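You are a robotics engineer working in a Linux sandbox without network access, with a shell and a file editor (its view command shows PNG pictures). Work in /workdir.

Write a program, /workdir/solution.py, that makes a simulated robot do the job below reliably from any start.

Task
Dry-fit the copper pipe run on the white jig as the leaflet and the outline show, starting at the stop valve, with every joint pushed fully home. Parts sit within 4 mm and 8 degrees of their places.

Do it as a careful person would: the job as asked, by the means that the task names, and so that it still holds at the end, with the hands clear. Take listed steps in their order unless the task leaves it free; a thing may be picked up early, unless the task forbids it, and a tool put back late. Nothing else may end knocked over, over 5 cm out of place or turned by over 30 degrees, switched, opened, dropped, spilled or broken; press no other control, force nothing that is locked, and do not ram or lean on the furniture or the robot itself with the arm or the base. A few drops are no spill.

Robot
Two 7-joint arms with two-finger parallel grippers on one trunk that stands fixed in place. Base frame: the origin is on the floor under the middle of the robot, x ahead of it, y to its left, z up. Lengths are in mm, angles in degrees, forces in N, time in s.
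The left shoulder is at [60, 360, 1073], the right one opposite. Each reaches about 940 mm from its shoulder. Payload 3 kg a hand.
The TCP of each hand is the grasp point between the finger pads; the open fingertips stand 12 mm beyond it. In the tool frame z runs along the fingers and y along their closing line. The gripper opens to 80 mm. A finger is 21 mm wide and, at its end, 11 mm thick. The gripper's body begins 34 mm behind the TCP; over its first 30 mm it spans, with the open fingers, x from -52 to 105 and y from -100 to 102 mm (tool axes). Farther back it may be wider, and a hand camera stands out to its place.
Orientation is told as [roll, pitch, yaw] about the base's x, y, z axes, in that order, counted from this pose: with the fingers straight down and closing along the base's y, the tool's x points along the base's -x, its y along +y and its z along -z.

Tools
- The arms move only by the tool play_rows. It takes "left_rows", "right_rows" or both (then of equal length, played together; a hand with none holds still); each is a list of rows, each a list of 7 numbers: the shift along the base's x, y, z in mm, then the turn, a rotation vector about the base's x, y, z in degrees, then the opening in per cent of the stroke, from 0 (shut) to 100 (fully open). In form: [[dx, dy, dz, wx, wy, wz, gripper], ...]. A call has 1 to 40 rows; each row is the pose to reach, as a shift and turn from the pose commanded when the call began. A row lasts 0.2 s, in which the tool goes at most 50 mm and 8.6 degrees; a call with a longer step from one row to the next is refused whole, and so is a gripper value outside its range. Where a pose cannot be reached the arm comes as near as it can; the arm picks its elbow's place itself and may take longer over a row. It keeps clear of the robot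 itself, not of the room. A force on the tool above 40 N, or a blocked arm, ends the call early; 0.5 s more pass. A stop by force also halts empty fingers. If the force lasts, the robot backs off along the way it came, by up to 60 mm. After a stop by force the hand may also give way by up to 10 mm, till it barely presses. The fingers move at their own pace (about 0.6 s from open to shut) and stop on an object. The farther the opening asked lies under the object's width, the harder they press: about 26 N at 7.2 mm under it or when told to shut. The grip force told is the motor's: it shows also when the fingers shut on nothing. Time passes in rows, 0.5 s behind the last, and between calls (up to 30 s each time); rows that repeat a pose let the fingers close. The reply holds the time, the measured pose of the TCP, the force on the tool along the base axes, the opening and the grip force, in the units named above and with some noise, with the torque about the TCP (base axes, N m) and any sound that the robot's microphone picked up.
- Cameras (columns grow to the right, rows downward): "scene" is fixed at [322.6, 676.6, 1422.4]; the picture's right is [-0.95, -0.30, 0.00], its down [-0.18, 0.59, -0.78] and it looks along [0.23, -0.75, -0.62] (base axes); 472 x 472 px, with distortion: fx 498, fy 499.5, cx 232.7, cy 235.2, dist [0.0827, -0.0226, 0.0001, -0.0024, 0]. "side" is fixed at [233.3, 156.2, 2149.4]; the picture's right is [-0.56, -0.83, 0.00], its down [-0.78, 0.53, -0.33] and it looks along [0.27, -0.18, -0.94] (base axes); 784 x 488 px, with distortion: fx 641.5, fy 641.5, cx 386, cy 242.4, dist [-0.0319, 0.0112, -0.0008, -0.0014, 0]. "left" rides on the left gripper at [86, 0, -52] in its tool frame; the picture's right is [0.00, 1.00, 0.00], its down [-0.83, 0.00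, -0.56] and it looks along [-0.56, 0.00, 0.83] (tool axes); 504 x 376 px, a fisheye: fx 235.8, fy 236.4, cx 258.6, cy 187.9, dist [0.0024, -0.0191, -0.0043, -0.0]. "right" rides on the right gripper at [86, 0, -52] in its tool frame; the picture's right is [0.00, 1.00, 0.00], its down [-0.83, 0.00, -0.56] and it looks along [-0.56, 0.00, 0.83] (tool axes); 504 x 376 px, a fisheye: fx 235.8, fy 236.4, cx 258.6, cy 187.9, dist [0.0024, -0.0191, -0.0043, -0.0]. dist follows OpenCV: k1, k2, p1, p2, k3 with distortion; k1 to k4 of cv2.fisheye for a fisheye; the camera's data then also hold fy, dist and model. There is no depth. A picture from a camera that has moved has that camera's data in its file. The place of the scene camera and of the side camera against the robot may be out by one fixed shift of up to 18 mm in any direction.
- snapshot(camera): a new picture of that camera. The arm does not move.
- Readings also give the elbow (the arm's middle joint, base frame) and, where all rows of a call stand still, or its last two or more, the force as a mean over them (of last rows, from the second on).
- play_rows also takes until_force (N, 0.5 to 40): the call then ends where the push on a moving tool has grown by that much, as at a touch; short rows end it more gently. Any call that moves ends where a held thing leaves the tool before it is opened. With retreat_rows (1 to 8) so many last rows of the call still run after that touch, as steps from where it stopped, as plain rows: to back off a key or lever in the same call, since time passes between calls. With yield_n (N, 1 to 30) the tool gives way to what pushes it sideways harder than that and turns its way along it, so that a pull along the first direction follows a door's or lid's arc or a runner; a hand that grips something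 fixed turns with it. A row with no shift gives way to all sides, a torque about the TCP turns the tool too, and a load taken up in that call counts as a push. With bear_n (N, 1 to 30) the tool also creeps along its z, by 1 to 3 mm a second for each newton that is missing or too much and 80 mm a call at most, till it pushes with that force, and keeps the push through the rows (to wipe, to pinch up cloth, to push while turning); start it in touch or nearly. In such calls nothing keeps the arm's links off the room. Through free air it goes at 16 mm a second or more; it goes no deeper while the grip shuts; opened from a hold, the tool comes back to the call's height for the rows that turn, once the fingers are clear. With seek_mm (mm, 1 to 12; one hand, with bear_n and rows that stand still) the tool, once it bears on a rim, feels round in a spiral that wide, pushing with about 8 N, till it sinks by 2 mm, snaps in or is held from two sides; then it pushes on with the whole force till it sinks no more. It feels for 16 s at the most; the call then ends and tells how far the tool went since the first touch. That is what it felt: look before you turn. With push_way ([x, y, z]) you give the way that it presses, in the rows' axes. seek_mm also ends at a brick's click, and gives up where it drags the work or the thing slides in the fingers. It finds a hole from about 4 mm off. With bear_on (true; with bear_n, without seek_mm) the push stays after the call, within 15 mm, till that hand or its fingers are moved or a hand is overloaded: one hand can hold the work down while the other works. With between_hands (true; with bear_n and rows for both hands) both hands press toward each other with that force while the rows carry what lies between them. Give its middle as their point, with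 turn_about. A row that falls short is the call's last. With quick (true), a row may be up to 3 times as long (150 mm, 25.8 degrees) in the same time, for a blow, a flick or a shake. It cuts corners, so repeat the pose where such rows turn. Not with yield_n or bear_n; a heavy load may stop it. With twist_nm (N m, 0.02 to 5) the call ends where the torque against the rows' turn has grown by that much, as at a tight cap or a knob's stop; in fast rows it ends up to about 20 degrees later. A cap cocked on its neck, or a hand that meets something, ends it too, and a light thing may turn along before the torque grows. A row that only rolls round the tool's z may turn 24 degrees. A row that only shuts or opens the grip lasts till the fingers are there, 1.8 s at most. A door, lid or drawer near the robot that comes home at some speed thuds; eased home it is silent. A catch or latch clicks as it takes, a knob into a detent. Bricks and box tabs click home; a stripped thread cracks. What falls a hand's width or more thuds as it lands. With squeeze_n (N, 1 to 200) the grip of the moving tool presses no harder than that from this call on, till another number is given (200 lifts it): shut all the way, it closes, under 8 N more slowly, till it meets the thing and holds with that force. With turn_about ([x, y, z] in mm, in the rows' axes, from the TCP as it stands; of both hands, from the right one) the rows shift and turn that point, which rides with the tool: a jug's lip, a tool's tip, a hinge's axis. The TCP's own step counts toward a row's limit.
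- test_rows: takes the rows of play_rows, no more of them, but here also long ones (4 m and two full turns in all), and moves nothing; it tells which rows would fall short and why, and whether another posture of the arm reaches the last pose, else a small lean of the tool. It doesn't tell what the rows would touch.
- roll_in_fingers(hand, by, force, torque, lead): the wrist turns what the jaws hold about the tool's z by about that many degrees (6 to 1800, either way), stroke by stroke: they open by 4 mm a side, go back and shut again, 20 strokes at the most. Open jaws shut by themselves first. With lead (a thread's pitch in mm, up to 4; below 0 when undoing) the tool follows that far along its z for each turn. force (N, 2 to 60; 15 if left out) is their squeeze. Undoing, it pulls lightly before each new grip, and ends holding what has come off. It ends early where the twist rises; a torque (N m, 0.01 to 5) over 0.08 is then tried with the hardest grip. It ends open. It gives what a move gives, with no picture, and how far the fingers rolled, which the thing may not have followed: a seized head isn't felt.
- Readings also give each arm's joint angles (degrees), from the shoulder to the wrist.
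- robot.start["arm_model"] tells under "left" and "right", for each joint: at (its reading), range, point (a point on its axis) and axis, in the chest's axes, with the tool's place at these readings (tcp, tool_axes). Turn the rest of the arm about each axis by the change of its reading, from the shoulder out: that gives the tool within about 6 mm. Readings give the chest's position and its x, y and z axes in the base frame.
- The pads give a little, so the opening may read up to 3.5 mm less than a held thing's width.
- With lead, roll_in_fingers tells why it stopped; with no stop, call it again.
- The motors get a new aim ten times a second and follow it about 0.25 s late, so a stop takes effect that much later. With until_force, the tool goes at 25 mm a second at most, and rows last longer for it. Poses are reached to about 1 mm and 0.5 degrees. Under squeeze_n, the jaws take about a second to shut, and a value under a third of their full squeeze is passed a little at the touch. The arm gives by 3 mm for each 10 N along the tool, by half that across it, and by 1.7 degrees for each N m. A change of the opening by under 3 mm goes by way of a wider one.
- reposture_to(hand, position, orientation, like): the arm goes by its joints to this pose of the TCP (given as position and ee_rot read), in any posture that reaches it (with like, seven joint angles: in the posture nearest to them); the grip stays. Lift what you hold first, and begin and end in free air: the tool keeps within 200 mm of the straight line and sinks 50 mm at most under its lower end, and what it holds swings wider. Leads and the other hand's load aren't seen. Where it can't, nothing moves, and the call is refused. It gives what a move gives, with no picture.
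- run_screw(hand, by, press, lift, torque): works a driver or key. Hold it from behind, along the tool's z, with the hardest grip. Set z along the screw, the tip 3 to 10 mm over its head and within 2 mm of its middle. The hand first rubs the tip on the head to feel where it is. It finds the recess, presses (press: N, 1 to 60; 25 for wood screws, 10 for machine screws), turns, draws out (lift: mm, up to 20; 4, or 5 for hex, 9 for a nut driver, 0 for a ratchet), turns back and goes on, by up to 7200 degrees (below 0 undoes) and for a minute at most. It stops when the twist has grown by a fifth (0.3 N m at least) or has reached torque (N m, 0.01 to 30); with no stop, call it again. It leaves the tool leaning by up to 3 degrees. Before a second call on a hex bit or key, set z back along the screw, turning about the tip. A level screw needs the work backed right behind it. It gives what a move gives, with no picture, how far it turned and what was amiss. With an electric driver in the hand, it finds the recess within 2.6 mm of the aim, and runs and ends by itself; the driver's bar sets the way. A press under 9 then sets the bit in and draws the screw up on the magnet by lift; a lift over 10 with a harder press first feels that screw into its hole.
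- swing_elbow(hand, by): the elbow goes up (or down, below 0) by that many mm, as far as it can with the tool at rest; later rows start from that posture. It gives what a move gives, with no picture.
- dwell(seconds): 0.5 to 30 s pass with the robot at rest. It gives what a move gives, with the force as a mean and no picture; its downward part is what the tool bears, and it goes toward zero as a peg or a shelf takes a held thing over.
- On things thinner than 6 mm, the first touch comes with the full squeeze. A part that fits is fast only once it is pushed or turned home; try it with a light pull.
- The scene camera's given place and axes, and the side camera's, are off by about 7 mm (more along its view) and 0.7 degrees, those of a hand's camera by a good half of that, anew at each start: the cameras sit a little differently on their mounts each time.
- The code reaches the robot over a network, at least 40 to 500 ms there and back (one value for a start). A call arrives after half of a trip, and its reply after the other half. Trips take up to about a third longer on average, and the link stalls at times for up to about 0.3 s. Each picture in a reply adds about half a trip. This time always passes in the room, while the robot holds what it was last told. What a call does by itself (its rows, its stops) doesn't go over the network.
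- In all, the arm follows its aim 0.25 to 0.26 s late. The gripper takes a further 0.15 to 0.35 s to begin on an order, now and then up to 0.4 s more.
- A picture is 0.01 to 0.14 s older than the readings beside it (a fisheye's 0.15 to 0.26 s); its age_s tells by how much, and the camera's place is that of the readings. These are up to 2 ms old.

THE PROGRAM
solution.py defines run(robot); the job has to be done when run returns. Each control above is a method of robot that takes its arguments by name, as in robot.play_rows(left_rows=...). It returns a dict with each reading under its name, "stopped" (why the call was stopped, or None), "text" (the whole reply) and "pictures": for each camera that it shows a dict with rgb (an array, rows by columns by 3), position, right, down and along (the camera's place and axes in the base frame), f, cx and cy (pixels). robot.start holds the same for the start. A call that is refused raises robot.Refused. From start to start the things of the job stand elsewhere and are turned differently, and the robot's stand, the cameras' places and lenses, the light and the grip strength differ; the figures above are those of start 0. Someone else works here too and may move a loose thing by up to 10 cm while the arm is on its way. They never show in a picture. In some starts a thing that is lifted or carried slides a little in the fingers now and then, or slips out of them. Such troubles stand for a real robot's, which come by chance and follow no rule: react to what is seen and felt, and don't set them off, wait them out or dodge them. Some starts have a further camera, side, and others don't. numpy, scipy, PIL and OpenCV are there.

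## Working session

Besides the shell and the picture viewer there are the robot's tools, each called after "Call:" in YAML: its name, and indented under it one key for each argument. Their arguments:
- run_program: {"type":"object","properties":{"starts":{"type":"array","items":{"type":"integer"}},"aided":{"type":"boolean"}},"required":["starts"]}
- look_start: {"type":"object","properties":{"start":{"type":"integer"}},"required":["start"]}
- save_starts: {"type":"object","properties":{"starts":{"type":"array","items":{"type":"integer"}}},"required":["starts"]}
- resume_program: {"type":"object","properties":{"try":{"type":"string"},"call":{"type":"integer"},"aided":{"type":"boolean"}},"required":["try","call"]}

Start 0 reads:
time: 0.0
left_position: [408.4, 42.0, 1077.8]
left_ee_rot: [0.0, 0.0, 0.0]
left_force: [-0.7, 1.1, 0.5]
left_ft_torque: [-0.01, 0.02, -0.01]
left_width: 79.9
left_finger_force: 0.0
left_joint angles: [-6.3, -19.2, 45.4, 131.9, 15.3, 62.7, 30.4]
left_elbow: [14.9, 297.7, 1389.3]
right_position: [394.1, -339.9, 1030.0]
right_ee_rot: [0.0, 0.0, 0.0]
right_force: [0.8, 1.1, 0.0]
right_ft_torque: [0.0, 0.01, 0.02]
right_width: 80.2
right_finger_force: 0.1
right_joint angles: [-1.0, -36.4, 4.4, 159.2, 3.1, 57.1, 0.8]
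right_elbow: [-60.9, -353.2, 1373.8]
chest position: [0.0, 0.1, 1073.0]
chest axes: [[1.0, 0.0004, 0.0], [-0.0004, 1.0, 0.0], [0.0, 0.0, 1.0]]
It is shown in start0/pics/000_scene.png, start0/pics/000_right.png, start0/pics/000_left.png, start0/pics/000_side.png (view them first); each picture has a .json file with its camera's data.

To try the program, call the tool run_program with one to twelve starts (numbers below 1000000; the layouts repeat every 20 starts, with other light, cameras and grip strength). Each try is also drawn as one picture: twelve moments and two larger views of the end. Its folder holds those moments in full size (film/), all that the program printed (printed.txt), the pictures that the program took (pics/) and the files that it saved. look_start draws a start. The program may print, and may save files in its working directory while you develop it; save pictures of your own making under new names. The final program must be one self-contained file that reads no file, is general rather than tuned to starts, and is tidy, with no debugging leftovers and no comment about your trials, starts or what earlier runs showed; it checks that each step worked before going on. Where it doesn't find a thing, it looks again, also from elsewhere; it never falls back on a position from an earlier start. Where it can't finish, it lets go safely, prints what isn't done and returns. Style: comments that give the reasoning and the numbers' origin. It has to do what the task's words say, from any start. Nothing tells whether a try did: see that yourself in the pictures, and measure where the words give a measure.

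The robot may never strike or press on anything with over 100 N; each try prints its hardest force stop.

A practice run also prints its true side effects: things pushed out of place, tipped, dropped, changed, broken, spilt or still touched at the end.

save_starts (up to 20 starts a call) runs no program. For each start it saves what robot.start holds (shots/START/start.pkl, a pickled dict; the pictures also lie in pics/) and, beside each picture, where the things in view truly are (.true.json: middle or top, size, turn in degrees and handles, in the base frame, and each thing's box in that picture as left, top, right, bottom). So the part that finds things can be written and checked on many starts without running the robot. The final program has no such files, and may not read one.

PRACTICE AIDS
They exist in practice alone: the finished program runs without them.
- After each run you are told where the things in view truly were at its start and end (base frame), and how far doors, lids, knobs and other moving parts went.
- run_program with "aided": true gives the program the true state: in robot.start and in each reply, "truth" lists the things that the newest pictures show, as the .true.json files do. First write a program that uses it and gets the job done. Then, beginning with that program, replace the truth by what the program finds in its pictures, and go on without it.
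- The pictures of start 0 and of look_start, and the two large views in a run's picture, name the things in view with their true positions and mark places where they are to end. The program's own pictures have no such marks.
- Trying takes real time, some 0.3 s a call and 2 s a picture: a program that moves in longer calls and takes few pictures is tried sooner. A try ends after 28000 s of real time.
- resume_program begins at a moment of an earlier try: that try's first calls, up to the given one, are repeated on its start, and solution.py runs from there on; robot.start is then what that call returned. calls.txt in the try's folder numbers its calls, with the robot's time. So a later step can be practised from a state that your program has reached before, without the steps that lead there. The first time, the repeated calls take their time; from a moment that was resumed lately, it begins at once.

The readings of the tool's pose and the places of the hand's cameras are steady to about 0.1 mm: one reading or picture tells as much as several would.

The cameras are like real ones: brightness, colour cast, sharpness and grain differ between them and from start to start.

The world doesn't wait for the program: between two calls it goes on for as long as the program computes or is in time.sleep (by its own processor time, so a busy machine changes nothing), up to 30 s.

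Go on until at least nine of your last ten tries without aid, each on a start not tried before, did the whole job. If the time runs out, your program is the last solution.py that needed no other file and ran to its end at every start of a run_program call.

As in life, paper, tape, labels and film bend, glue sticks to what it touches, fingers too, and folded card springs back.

```bash
cd /workdir; ls -laR . | head -50; cat start0/pics/*.json | head -150; nproc; free -g; python3 -V
```

```text
.:
total 16
drwxr-xr-x  4 agent agent 4096 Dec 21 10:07 .
drwxr-xr-x 22 root  root  4096 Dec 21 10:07 ..
drwxr-xr-x  2 agent agent 4096 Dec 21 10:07 pics
drwxr-xr-x  3 agent agent 4096 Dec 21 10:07 start0

./pics:
total 8
drwxr-xr-x 2 agent agent 4096 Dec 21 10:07 .
drwxr-xr-x 4 agent agent 4096 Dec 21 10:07 ..

./start0:
total 12
drwxr-xr-x 3 agent agent 4096 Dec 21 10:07 .
drwxr-xr-x 4 agent agent 4096 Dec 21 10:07 ..
drwxr-xr-x 2 agent agent 4096 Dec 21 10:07 pics

./start0/pics:
total 1352
drwxr-xr-x 2 agent agent   4096 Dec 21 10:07 .
drwxr-xr-x 3 agent agent   4096 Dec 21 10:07 ..
-rw-r--r-- 1 agent agent    269 Jan  1  1970 000_left.json
-rw-r--r-- 1 agent agent 255428 Jan  1  1970 000_left.png
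-rw-r--r-- 1 agent agent    271 Jan  1  1970 000_right.json
-rw-r--r-- 1 agent agent 258778 Jan  1  1970 000_right.png
-rw-r--r-- 1 agent agent    275 Jan  1  1970 000_scene.json
-rw-r--r-- 1 agent agent 309744 Jan  1  1970 000_scene.png
-rw-r--r-- 1 agent agent    275 Jan  1  1970 000_side.json
-rw-r--r-- 1 agent agent 527470 Jan  1  1970 000_side.png
{"position": [322.3, 42.3, 1128.8], "right": [-0.0009, 1.0, -0.0016], "down": [0.8266, 0.0017, 0.5627], "along": [0.5627, -0.0008, -0.8266], "f": 235.8, "cx": 258.6, "cy": 187.9, "fy": 236.4, "dist": [0.0024, -0.0191, -0.0043, -0.0], "model": "fisheye", "age_s": 0.256}{"position": [308.0, -340.6, 1081.6], "right": [-0.0013, 1.0, -0.0014], "down": [0.8267, 0.0018, 0.5626], "along": [0.5626, -0.0005, -0.8267], "f": 235.8, "cx": 258.6, "cy": 187.9, "fy": 236.4, "dist": [0.0024, -0.0191, -0.0043, -0.0], "model": "fisheye", "age_s": 0.214}{"position": [322.6, 676.6, 1422.4], "right": [-0.9544, -0.2985, 0.0], "down": [-0.185, 0.5914, -0.7849], "along": [0.2343, -0.7491, -0.6197], "f": 498.0, "cx": 232.7, "cy": 235.2, "fy": 499.5, "dist": [0.0827, -0.0226, 0.0001, -0.0024, 0], "model": "radial", "age_s": 0.108}{"position": [233.3, 156.2, 2149.4], "right": [-0.561, -0.8278, 0.0], "down": [-0.7817, 0.5297, -0.3291], "along": [0.2724, -0.1846, -0.9443], "f": 641.5, "cx": 386.0, "cy": 242.4, "fy": 641.5, "dist": [-0.0319, 0.0112, -0.0008, -0.0014, 0], "model": "radial", "age_s": 0.08}2
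               total        used        free      shared  buff/cache   available
Mem:               3           0           3           0           0           3
Swap:              0           0           0
Python 3.13.15
```

View /workdir/start0/pics/000_scene.png

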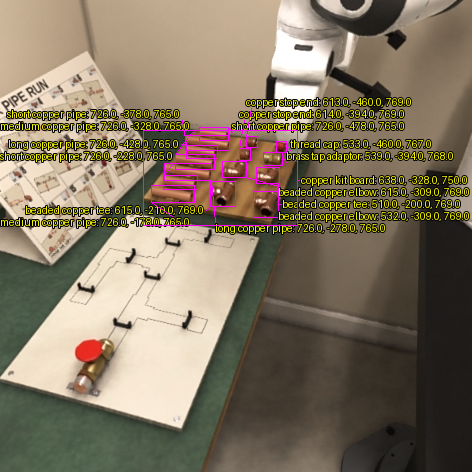

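View /workdir/start0/pics/000_right.png

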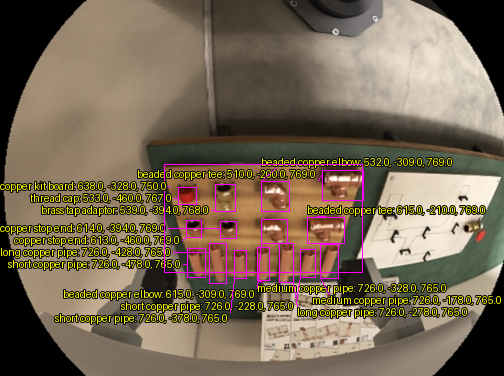

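View /workdir/start0/pics/000_left.png

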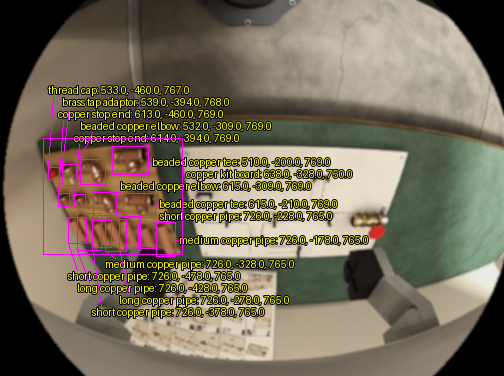

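View /workdir/start0/pics/000_side.png

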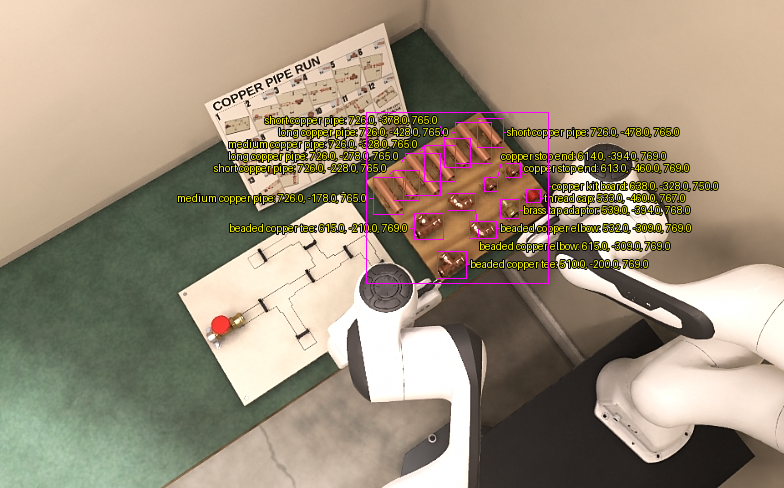

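Call:
save_starts:
  starts: [0,1,2,3,4,5,6,7,8,9,10,11,12,13,14,15,16,17,18,19]

```text
shots/0: start.pkl, pics/000_scene.true.json, pics/000_right.true.json, pics/000_left.true.json, pics/000_side.true.json
shots/1: start.pkl, pics/000_scene.true.json, pics/000_right.true.json, pics/000_left.true.json, pics/000_side.true.json
shots/2: start.pkl, pics/000_scene.true.json, pics/000_right.true.json, pics/000_left.true.json, pics/000_side.true.json
shots/3: start.pkl, pics/000_scene.true.json, pics/000_right.true.json, pics/000_left.true.json, pics/000_side.true.json
shots/4: start.pkl, pics/000_scene.true.json, pics/000_right.true.json, pics/000_left.true.json, pics/000_side.true.json
shots/5: start.pkl, pics/000_scene.true.json, pics/000_right.true.json, pics/000_left.true.json, pics/000_side.true.json
shots/6: start.pkl, pics/000_scene.true.json, pics/000_right.true.json, pics/000_left.true.json, pics/000_side.true.json
shots/7: start.pkl, pics/000_scene.true.json, pics/000_right.true.json, pics/000_left.true.json, pics/000_side.true.json
shots/8: start.pkl, pics/000_scene.true.json, pics/000_right.true.json, pics/000_left.true.json, pics/000_side.true.json
shots/9: start.pkl, pics/000_scene.true.json, pics/000_right.true.json, pics/000_left.true.json, pics/000_side.true.json
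shots/10: start.pkl, pics/000_scene.true.json, pics/000_right.true.json, pics/000_left.true.json, pics/000_side.true.json
shots/11: start.pkl, pics/000_scene.true.json, pics/000_right.true.json, pics/000_left.true.json, pics/000_side.true.json
shots/12: start.pkl, pics/000_scene.true.json, pics/000_right.true.json, pics/000_left.true.json, pics/000_side.true.json
shots/13: start.pkl, pics/000_scene.true.json, pics/000_right.true.json, pics/000_left.true.json, pics/000_side.true.json
shots/14: start.pkl, pics/000_scene.true.json, pics/000_right.true.json, pics/000_left.true.json, pics/000_side.true.json
shots/15: start.pkl, pics/000_scene.true.json, pics/000_right.true.json, pics/000_left.true.json, pics/000_side.true.json
shots/16: start.pkl, pics/000_scene.true.json, pics/000_right.true.json, pics/000_left.true.json, pics/000_side.true.json
shots/17: start.pkl, pics/000_scene.true.json, pics/000_right.true.json, pics/000_left.true.json, pics/000_side.true.json
shots/18: start.pkl, pics/000_scene.true.json, pics/000_right.true.json, pics/000_left.true.json, pics/000_side.true.json
shots/19: start.pkl, pics/000_scene.true.json, pics/000_right.true.json, pics/000_left.true.json, pics/000_side.true.json
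```

Call:
look_start:
  start: 1

```text
time: 0.0
left_position: [407.4, -51.5, 1105.7]
left_ee_rot: [0.0, 0.0, 0.0]
left_force: [-0.2, 0.8, 0.4]
left_ft_torque: [-0.03, -0.01, 0.0]
left_width: 79.8
left_finger_force: 0.0
left_joint angles: [43.5, -3.0, 6.3, 116.9, 0.4, 66.1, 49.6]
left_elbow: [99.8, 308.7, 1392.3]
right_position: [412.7, -513.1, 1087.3]
right_ee_rot: [0.0, 0.0, 0.0]
right_force: [0.2, 0.2, 0.2]
right_ft_torque: [-0.04, 0.03, 0.0]
right_width: 80.1
right_finger_force: 0.1
right_joint angles: [-22.1, -29.7, -1.3, 145.7, -0.7, 64.0, -22.9]
right_elbow: [-18.8, -331.9, 1389.2]
chest position: [-0.0, 0.0, 1072.8]
chest axes: [[1.0, 0.0004, 0.0], [-0.0004, 1.0, 0.0], [0.0, 0.0, 1.0]]
pictures: runs/002_start1/pics/000_scene.png, runs/002_start1/pics/000_right.png, runs/002_start1/pics/000_left.png, runs/002_start1/pics/000_side.png
```

```bash
cd /workdir; ls shots/0 shots/0/pics; cat shots/0/pics/000_side.true.json; echo; python3 -c "
import pickle
d=pickle.load(open('shots/0/start.pkl','rb'))
for k,v in d.items():
    if k=='pictures':
        for c,p in v.items(): print(c,{a:(b if a!='rgb' else b.shape) for a,b in p.items()})
    else: print(k,':',v)
"
```

```text
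shots/0:
pics
start.pkl

shots/0/pics:
000_left.json
000_left.png
000_left.true.json
000_right.json
000_right.png
000_right.true.json
000_scene.json
000_scene.png
000_scene.true.json
000_side.json
000_side.png
000_side.true.json
{"time_s": 0.0, "things": [{"name": "medium copper pipe", "centre": [726.0, -328.0, 765.0], "size": [22.0, 22.0, 96.0], "yaw": -90.0, "tilt": 90, "foot_top_z": [754.0, 776.0], "box": [424, 145, 455, 181]}, {"name": "beaded copper tee", "centre": [615.0, -210.0, 769.0], "size": [66.0, 48.0, 29.0], "yaw": -90.0, "tilt": 0, "foot_top_z": [754.0, 783.0], "box": [414, 213, 443, 239]}, {"name": "medium copper pipe", "centre": [726.0, -178.0, 765.0], "size": [22.0, 22.0, 96.0], "yaw": -90.0, "tilt": 90, "foot_top_z": [754.0, 776.0], "box": [373, 177, 403, 214]}, {"name": "beaded copper tee", "centre": [510.0, -200.0, 769.0], "size": [66.0, 48.0, 29.0], "yaw": -90.0, "tilt": 0, "foot_top_z": [754.0, 783.0], "box": [437, 251, 466, 278]}, {"name": "short copper pipe", "centre": [726.0, -478.0, 765.0], "size": [22.0, 22.0, 76.0], "yaw": -90.0, "tilt": 90, "foot_top_z": [754.0, 776.0], "box": [477, 118, 503, 147]}, {"name": "beaded copper elbow", "centre": [615.0, -309.0, 769.0], "size": [48.0, 48.0, 29.0], "yaw": -90.0, "tilt": 0, "foot_top_z": [754.0, 783.0], "box": [447, 193, 475, 210]}, {"name": "long copper pipe", "centre": [726.0, -428.0, 765.0], "size": [22.0, 22.0, 116.0], "yaw": -90.0, "tilt": 90, "foot_top_z": [754.0, 776.0], "box": [455, 122, 491, 163]}, {"name": "copper stop end", "centre": [614.0, -394.0, 769.0], "size": [29.0, 29.0, 25.0], "yaw": -90.0, "tilt": 93, "foot_top_z": [754.0, 784.0], "box": [484, 177, 497, 191]}, {"name": "short copper pipe", "centre": [726.0, -228.0, 765.0], "size": [22.0, 22.0, 76.0], "yaw": -90.0, "tilt": 90, "foot_top_z":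 [754.0, 776.0], "box": [393, 170, 419, 200]}, {"name": "beaded copper elbow", "centre": [532.0, -309.0, 769.0], "size": [48.0, 48.0, 29.0], "yaw": -90.0, "tilt": 0, "foot_top_z": [754.0, 783.0], "box": [469, 221, 496, 238]}, {"name": "long copper pipe", "centre": [726.0, -278.0, 765.0], "size": [22.0, 22.0, 116.0], "yaw": -90.0, "tilt": 90, "foot_top_z": [754.0, 776.0], "box": [405, 153, 440, 195]}, {"name": "copper stop end", "centre": [613.0, -460.0, 769.0], "size": [29.0, 29.0, 25.0], "yaw": -90.0, "tilt": 93, "foot_top_z": [754.0, 784.0], "box": [505, 163, 520, 177]}, {"name": "short copper pipe", "centre": [726.0, -378.0, 765.0], "size": [22.0, 22.0, 76.0], "yaw": -90.0, "tilt": 90, "foot_top_z": [754.0, 776.0], "box": [444, 138, 470, 167]}, {"name": "brass tap adaptor", "centre": [539.0, -394.0, 768.0], "size": [31.0, 29.0, 43.0], "yaw": -90.0, "tilt": 87, "foot_top_z": [752.0, 784.0], "box": [500, 199, 519, 218]}, {"name": "thread cap", "centre": [533.0, -460.0, 767.0], "size": [26.0, 26.0, 18.0], "yaw": -90.0, "tilt": 89, "foot_top_z": [754.0, 780.0], "box": [526, 189, 540, 202]}, {"name": "copper kit board", "centre": [638.0, -328.0, 750.0], "size": [340.0, 305.0, 20.0], "yaw": -90.0, "tilt": 0, "foot_top_z": [740.0, 760.0], "box": [366, 112, 548, 283]}]}
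stopped : None
text : time: 0.0
left_position: [408.4, 42.0, 1077.8]
left_ee_rot: [0.0, 0.0, 0.0]
left_force: [-0.7, 1.1, 0.5]
left_ft_torque: [-0.01, 0.02, -0.01]
left_width: 79.9
left_finger_force: 0.0
left_joint angles: [-6.3, -19.2, 45.4, 131.9, 15.3, 62.7, 30.4]
left_elbow: [14.9, 297.7, 1389.3]
right_position: [394.1, -339.9, 1030.0]
right_ee_rot: [0.0, 0.0, 0.0]
right_force: [0.8, 1.1, 0.0]
right_ft_torque: [0.0, 0.01, 0.02]
right_width: 80.2
right_finger_force: 0.1
right_joint angles: [-1.0, -36.4, 4.4, 159.2, 3.1, 57.1, 0.8]
right_elbow: [-60.9, -353.2, 1373.8]
chest position: [0.0, 0.1, 1073.0]
chest axes: [[1.0, 0.0004, 0.0], [-0.0004, 1.0, 0.0], [0.0, 0.0, 1.0]]
time : 0.0
left_position : [408.4, 42.0, 1077.8]
left_ee_rot : [0.0, 0.0, 0.0]
left_force : [-0.7, 1.1, 0.5]
left_ft_torque : [-0.01, 0.02, -0.01]
left_width : 79.9
left_finger_force : 0.0
left_joint angles : [-6.3, -19.2, 45.4, 131.9, 15.3, 62.7, 30.4]
left_elbow : [14.9, 297.7, 1389.3]
right_position : [394.1, -339.9, 1030.0]
right_ee_rot : [0.0, 0.0, 0.0]
right_force : [0.8, 1.1, 0.0]
right_ft_torque : [0.0, 0.01, 0.02]
right_width : 80.2
right_finger_force : 0.1
right_joint angles : [-1.0, -36.4, 4.4, 159.2, 3.1, 57.1, 0.8]
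right_elbow : [-60.9, -353.2, 1373.8]
chest position : [0.0, 0.1, 1073.0]
chest axes : [[1.0, 0.0004, 0.0], [-0.0004, 1.0, 0.0], [0.0, 0.0, 1.0]]
scene {'position': array([ 322.6,  676.6, 1422.4]), 'right': array([-0.9544, -0.2985,  0.    ]), 'down': array([-0.185 ,  0.5914, -0.7849]), 'along': array([ 0.2343, -0.7491, -0.6197]), 'f': 498.0, 'cx': 232.7, 'cy': 235.2, 'fy': 499.5, 'dist': array([ 0.0827, -0.0226,  0.0001, -0.0024,  0.    ]), 'model': 'radial', 'age_s': 0.108, 'rgb': (472, 472, 3)}
right {'position': array([ 308. , -340.6, 1081.6]), 'right': array([-0.0013,  1.    , -0.0014]), 'down': array([0.8267, 0.0018, 0.5626]), 'along': array([ 5.626e-01, -5.000e-04, -8.267e-01]), 'f': 235.8, 'cx': 258.6, 'cy': 187.9, 'fy': 236.4, 'dist': array([ 0.0024, -0.0191, -0.0043, -0.    ]), 'model': 'fisheye', 'age_s': 0.214, 'rgb': (376, 504, 3)}
left {'position': array([ 322.3,   42.3, 1128.8]), 'right': array([-9.0e-04,  1.0e+00, -1.6e-03]), 'down': array([0.8266, 0.0017, 0.5627]), 'along': array([ 5.627e-01, -8.000e-04, -8.266e-01]), 'f': 235.8, 'cx': 258.6, 'cy': 187.9, 'fy': 236.4, 'dist': array([ 0.0024, -0.0191, -0.0043, -0.    ]), 'model': 'fisheye', 'age_s': 0.256, 'rgb': (376, 504, 3)}
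side {'position': array([ 233.3,  156.2, 2149.4]), 'right': array([-0.561 , -0.8278,  0.    ]), 'down': array([-0.7817,  0.5297, -0.3291]), 'along': array([ 0.2724, -0.1846, -0.9443]), 'f': 641.5, 'cx': 386.0, 'cy': 242.4, 'fy': 641.5, 'dist': array([-0.0319,  0.0112, -0.0008, -0.0014,  0.    ]), 'model': 'radial', 'age_s': 0.08, 'rgb': (488, 784, 3)}
arm_model : {'left': {'at': [-6.28, -19.18, 45.43, 131.91, 15.28, 62.66, 30.39], 'range': [[-164.0, 164.0], [-99.0, 99.0], [-164.0, 164.0], [6.0, 174.0], [-164.0, 164.0], [-33.0, 179.0], [-209.0, 119.0]], 'point': [[60.0, 360.0, 0.0], [60.0, 360.0, 0.0], [-43.2, 348.7, 298.5], [17.6, 296.2, 317.5], [332.4, 86.5, 211.8], [332.4, 86.5, 211.8], [408.4, 42.1, 104.8]], 'axis': [[0.0, 0.0, -1.0], [-0.1093, 0.994, 0.0], [0.3265, 0.0359, -0.9445], [0.5921, 0.7712, 0.234], [-0.7664, 0.4491, 0.4593], [0.5055, 0.8628, 0.0], [0.0, 0.0, 1.0]], 'slides': [False, False, False, False, False, False, False], 'tcp': [408.4, 42.0, 4.8], 'tool_axes': [[-1.0, -0.0003, 0.0], [-0.0003, 1.0, 0.0], [0.0, 0.0, -1.0]]}, 'right': {'at': [-1.01, -36.39, 4.45, 159.21, 3.14, 57.14, 0.84], 'range': [[-164.0, 164.0], [-99.0, 99.0], [-164.0, 164.0], [6.0, 174.0], [-164.0, 164.0], [-33.0, 179.0], [-209.0, 119.0]], 'point': [[60.0, -360.0, 0.0], [60.0, -360.0, 0.0], [-127.5, -356.7, 254.4], [-61.2, -351.5, 303.2], [306.0, -341.4, 164.0], [306.0, -341.4, 164.0], [394.0, -340.1, 57.0]], 'axis': [[0.0, 0.0, 1.0], [0.0177, 0.9998, 0.0], [-0.5932, 0.0105, 0.805], [-0.0447, 0.9979, -0.046], [0.8399, 0.0127, -0.5426], [-0.0151, 0.9999, 0.0], [0.0, 0.0, -1.0]], 'slides': [False, False, False, False, False, False, False], 'tcp': [394.0, -340.1, -43.0], 'tool_axes': [[-1.0, -0.0004, 0.0], [-0.0004, 1.0, 0.0], [0.0, 0.0, -1.0]]}}
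```

```bash
cd /workdir; mkdir -p v; python3 -c "
from PIL import Image
import glob
for cam in ['side','scene']:
  ims=[Image.open(f'shots/{i}/pics/000_{cam}.png') for i in range(20)]
  print([im.size for im in ims])
  for part in range(2):
    W,H=(500,320) if cam=='side' else (400,400)
    M=Image.new('RGB',(W*4,H*3))
    for k,im in enumerate(ims[part*10:part*10+10]):
        im=im.copy(); im.thumbnail((W,H)); M.paste(im,((k%4)*W,(k//4)*H))
    M.save(f'v/m_{cam}{part}.png')
"
```

```text
[(784, 488), (784, 488), (784, 488), (784, 488), (784, 488), (784, 488), (784, 488), (784, 488), (784, 488), (784, 488), (784, 488), (784, 488), (784, 488), (784, 488), (784, 488), (784, 488), (784, 488), (784, 488), (784, 488), (784, 488)]
[(472, 472), (472, 472), (472, 472), (472, 472), (472, 472), (472, 472), (472, 472), (472, 472), (472, 472), (472, 472), (472, 472), (472, 472), (472, 472), (472, 472), (472, 472), (472, 472), (472, 472), (472, 472), (472, 472), (472, 472)]
```

View /workdir/v/m_side0.png

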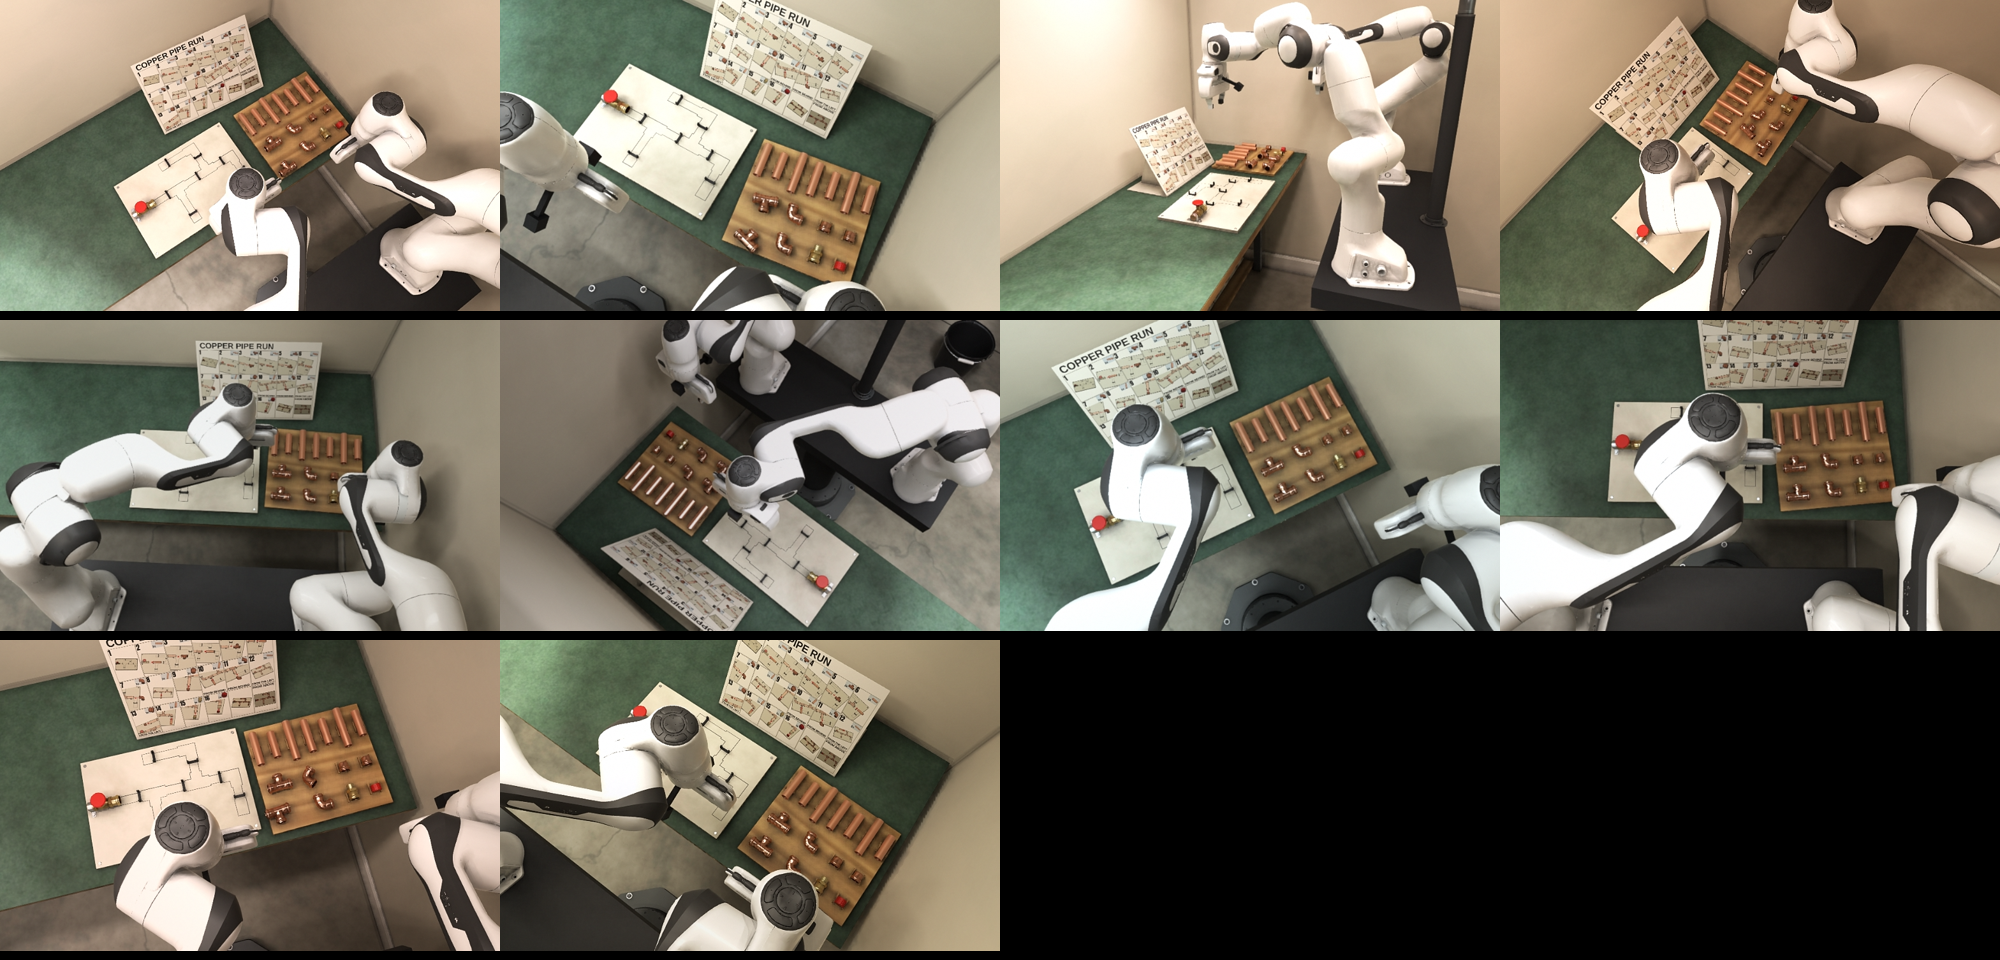

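View /workdir/v/m_side1.png

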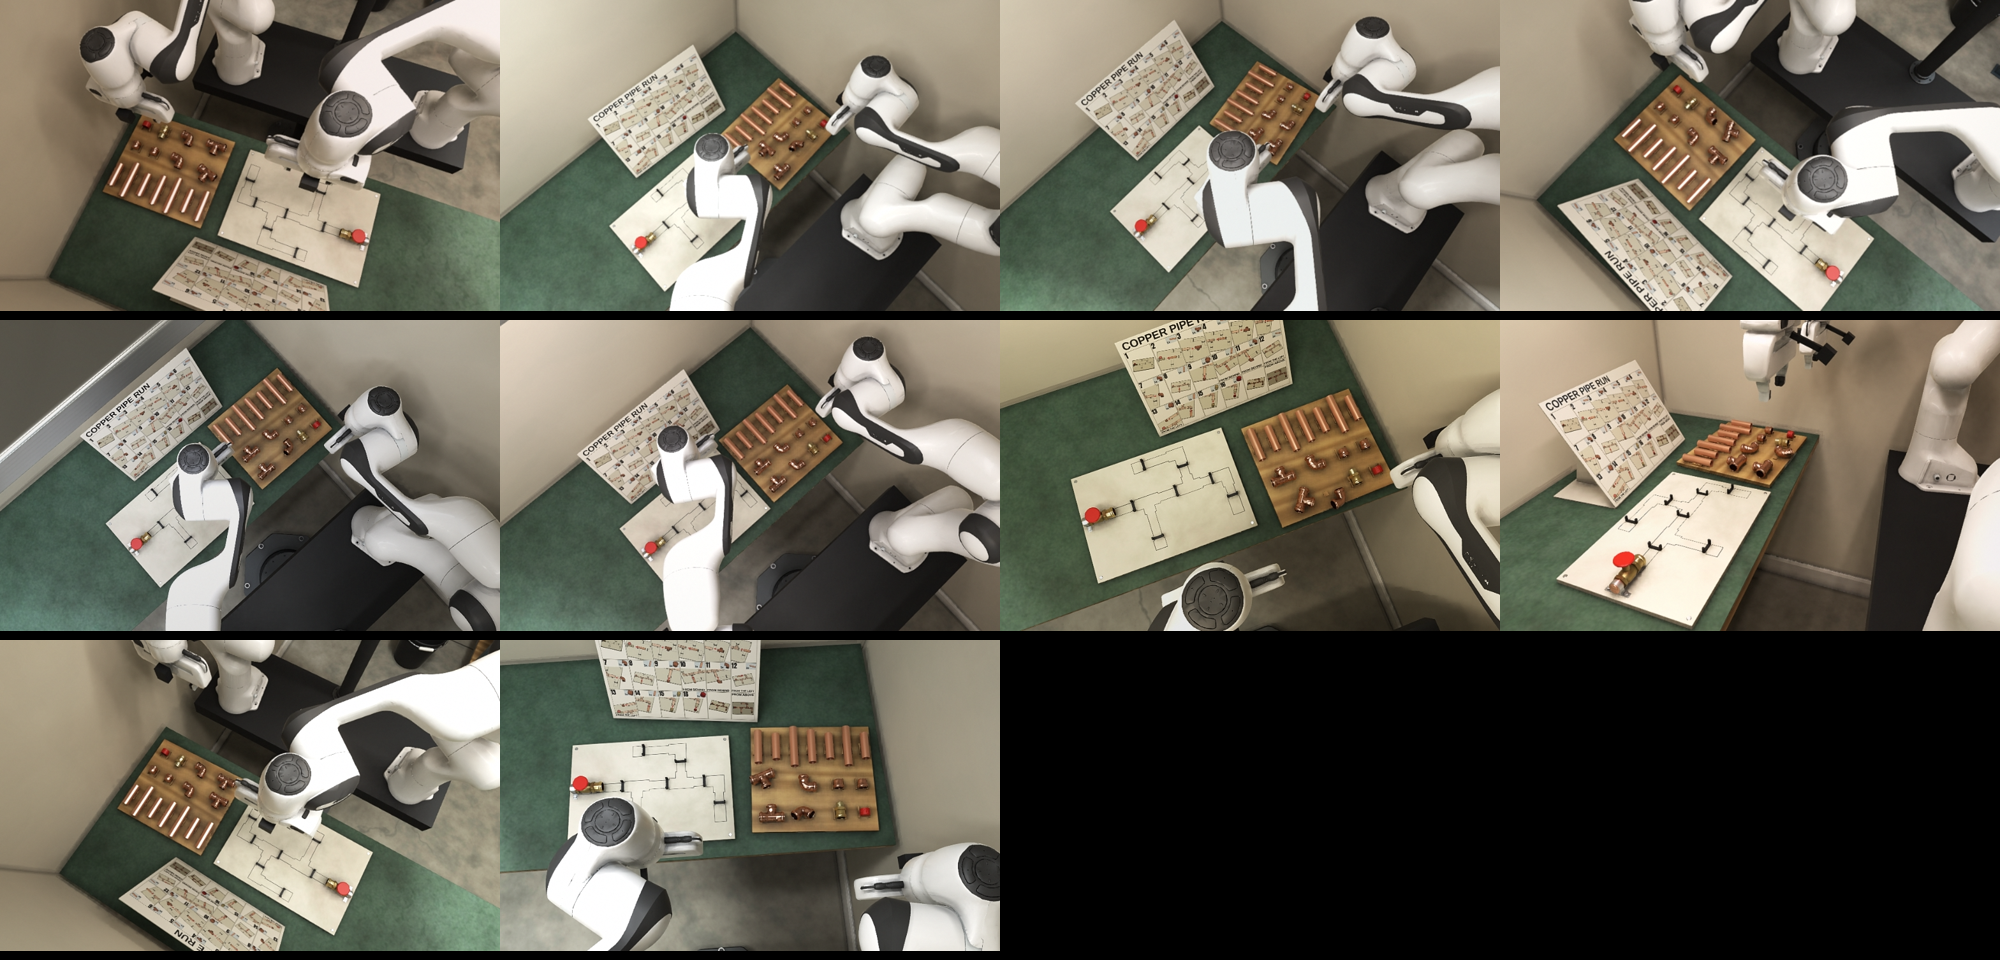

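View /workdir/v/m_scene0.png

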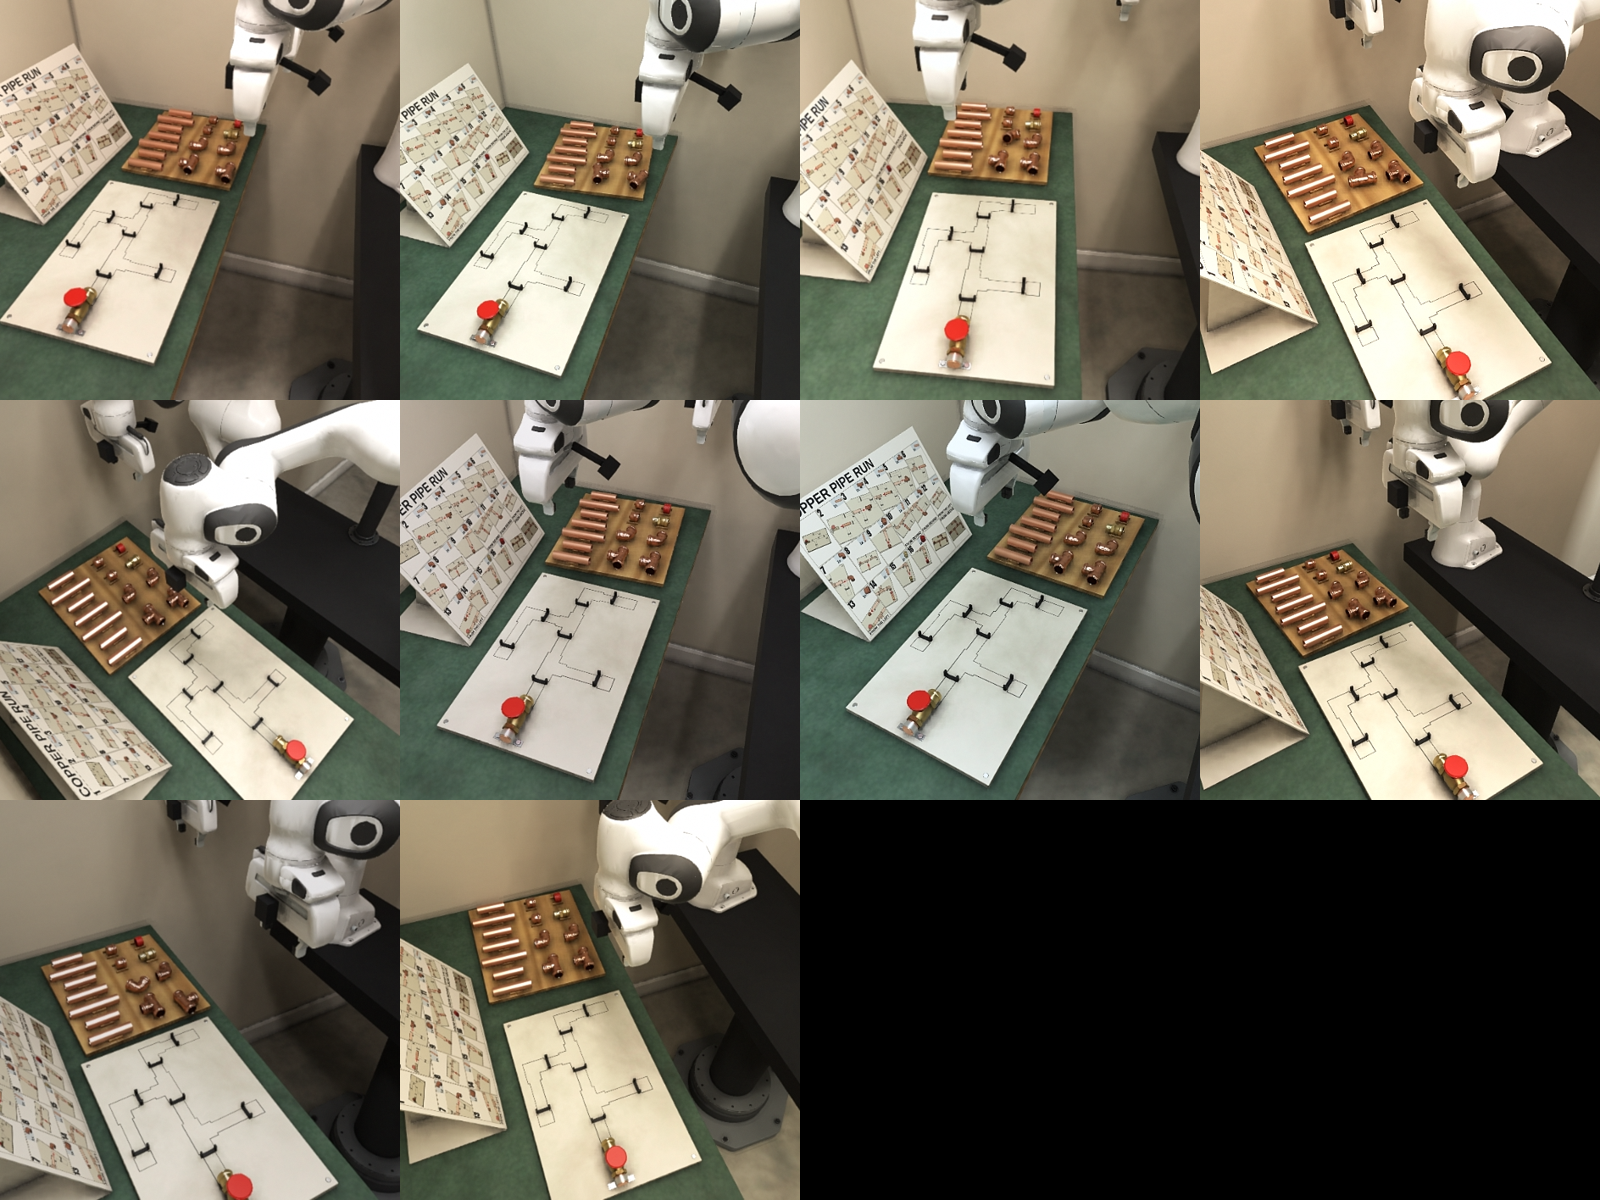

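```bash
cd /workdir; cat > truth_tab.py <<'E'
import json,glob,numpy as np,pickle
for i in range(20):
    T={}
    for f in glob.glob(f'shots/{i}/pics/*.true.json'):
        for t in json.load(open(f))['things']:
            T[(t['name'],tuple(t['centre']))]=t
    b=[t for t in T.values() if 'board' in t['name']][0]
    d=pickle.load(open(f'shots/{i}/start.pkl','rb'))
    print('==',i,b['centre'],b['yaw'],len(T),list(d['pictures']),d['left_position'],d['right_position'],d['chest position'])
    a=np.radians(b['yaw']+90);R=np.array([[np.cos(a),np.sin(a)],[-np.sin(a),np.cos(a)]])
    s=''
    for t in sorted(T.values(),key=lambda t:(('pipe' not in t['name']),t['name'] if 'pipe' not in t['name'] else '',-t['centre'][1])):
        if t is b: continue
        p=R@(np.array(t['centre'][:2])-b['centre'][:2])
        n=t['name'].replace('copper ','').replace('beaded ','')
        s+=f"{n[:7]}({p[0]:.0f},{p[1]:.0f},{t['centre'][2]-b['centre'][2]:.0f};{t['yaw']-b['yaw']:.0f},{t['tilt']}) "
    print(s)
E
python3 truth_tab.py
```

```text
== 0 [638.0, -328.0, 750.0] -90.0 16 ['scene', 'right', 'left', 'side'] [408.4, 42.0, 1077.8] [394.1, -339.9, 1030.0] [0.0, 0.1, 1073.0]
medium (88,150,15;0,90) short p(88,100,15;0,90) long pi(88,50,15;0,90) medium (88,0,15;0,90) short p(88,-50,15;0,90) long pi(88,-100,15;0,90) short p(88,-150,15;0,90) elbow(-23,19,19;0,0) elbow(-106,19,19;0,0) tee(-128,128,19;0,0) tee(-23,118,19;0,0) brass t(-99,-66,18;0,87) stop en(-24,-66,19;0,93) stop en(-25,-132,19;0,93) thread (-105,-132,17;0,89) 
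== 1 [653.0, -420.0, 750.0] -82.0 16 ['scene', 'right', 'left', 'side'] [407.4, -51.5, 1105.7] [412.7, -513.1, 1087.3] [-0.0, 0.0, 1072.8]
medium (89,149,15;0,90) short p(89,100,15;0,90) long pi(88,49,15;0,90) medium (88,-0,15;0,90) short p(87,-51,15;0,90) long pi(87,-101,15;0,90) short p(86,-150,15;0,90) elbow(-23,19,19;0,0) elbow(-106,20,19;0,0) tee(-24,101,19;190,0) tee(-125,107,19;-22,0) brass t(-99,-65,18;0,87) stop en(-25,-66,19;0,93) stop en(-26,-132,19;0,93) thread (-106,-131,17;0,89) Traceback (most recent call last):
  File "/workdir/truth_tab.py", line 7, in <module>
    b=[t for t in T.values() if 'board' in t['name']][0]
      ~~~~~~~~~~~~~~~~~~~~~~~~~~~~~~~~~~~~~~~~~~~~~~~^^^
IndexError: list index out of range
```

```bash
cd /workdir; python3 -c "
from PIL import Image
im=Image.open('shots/1/pics/000_side.png').crop((290,0,610,230)).resize((1600,1150),Image.LANCZOS); im.save('v/a.png')
im=Image.open('shots/16/pics/000_side.png').crop((90,90,630,430)).resize((1620,1020),Image.LANCZOS); im.save('v/b.png')
"
```

```text
(no output)
```

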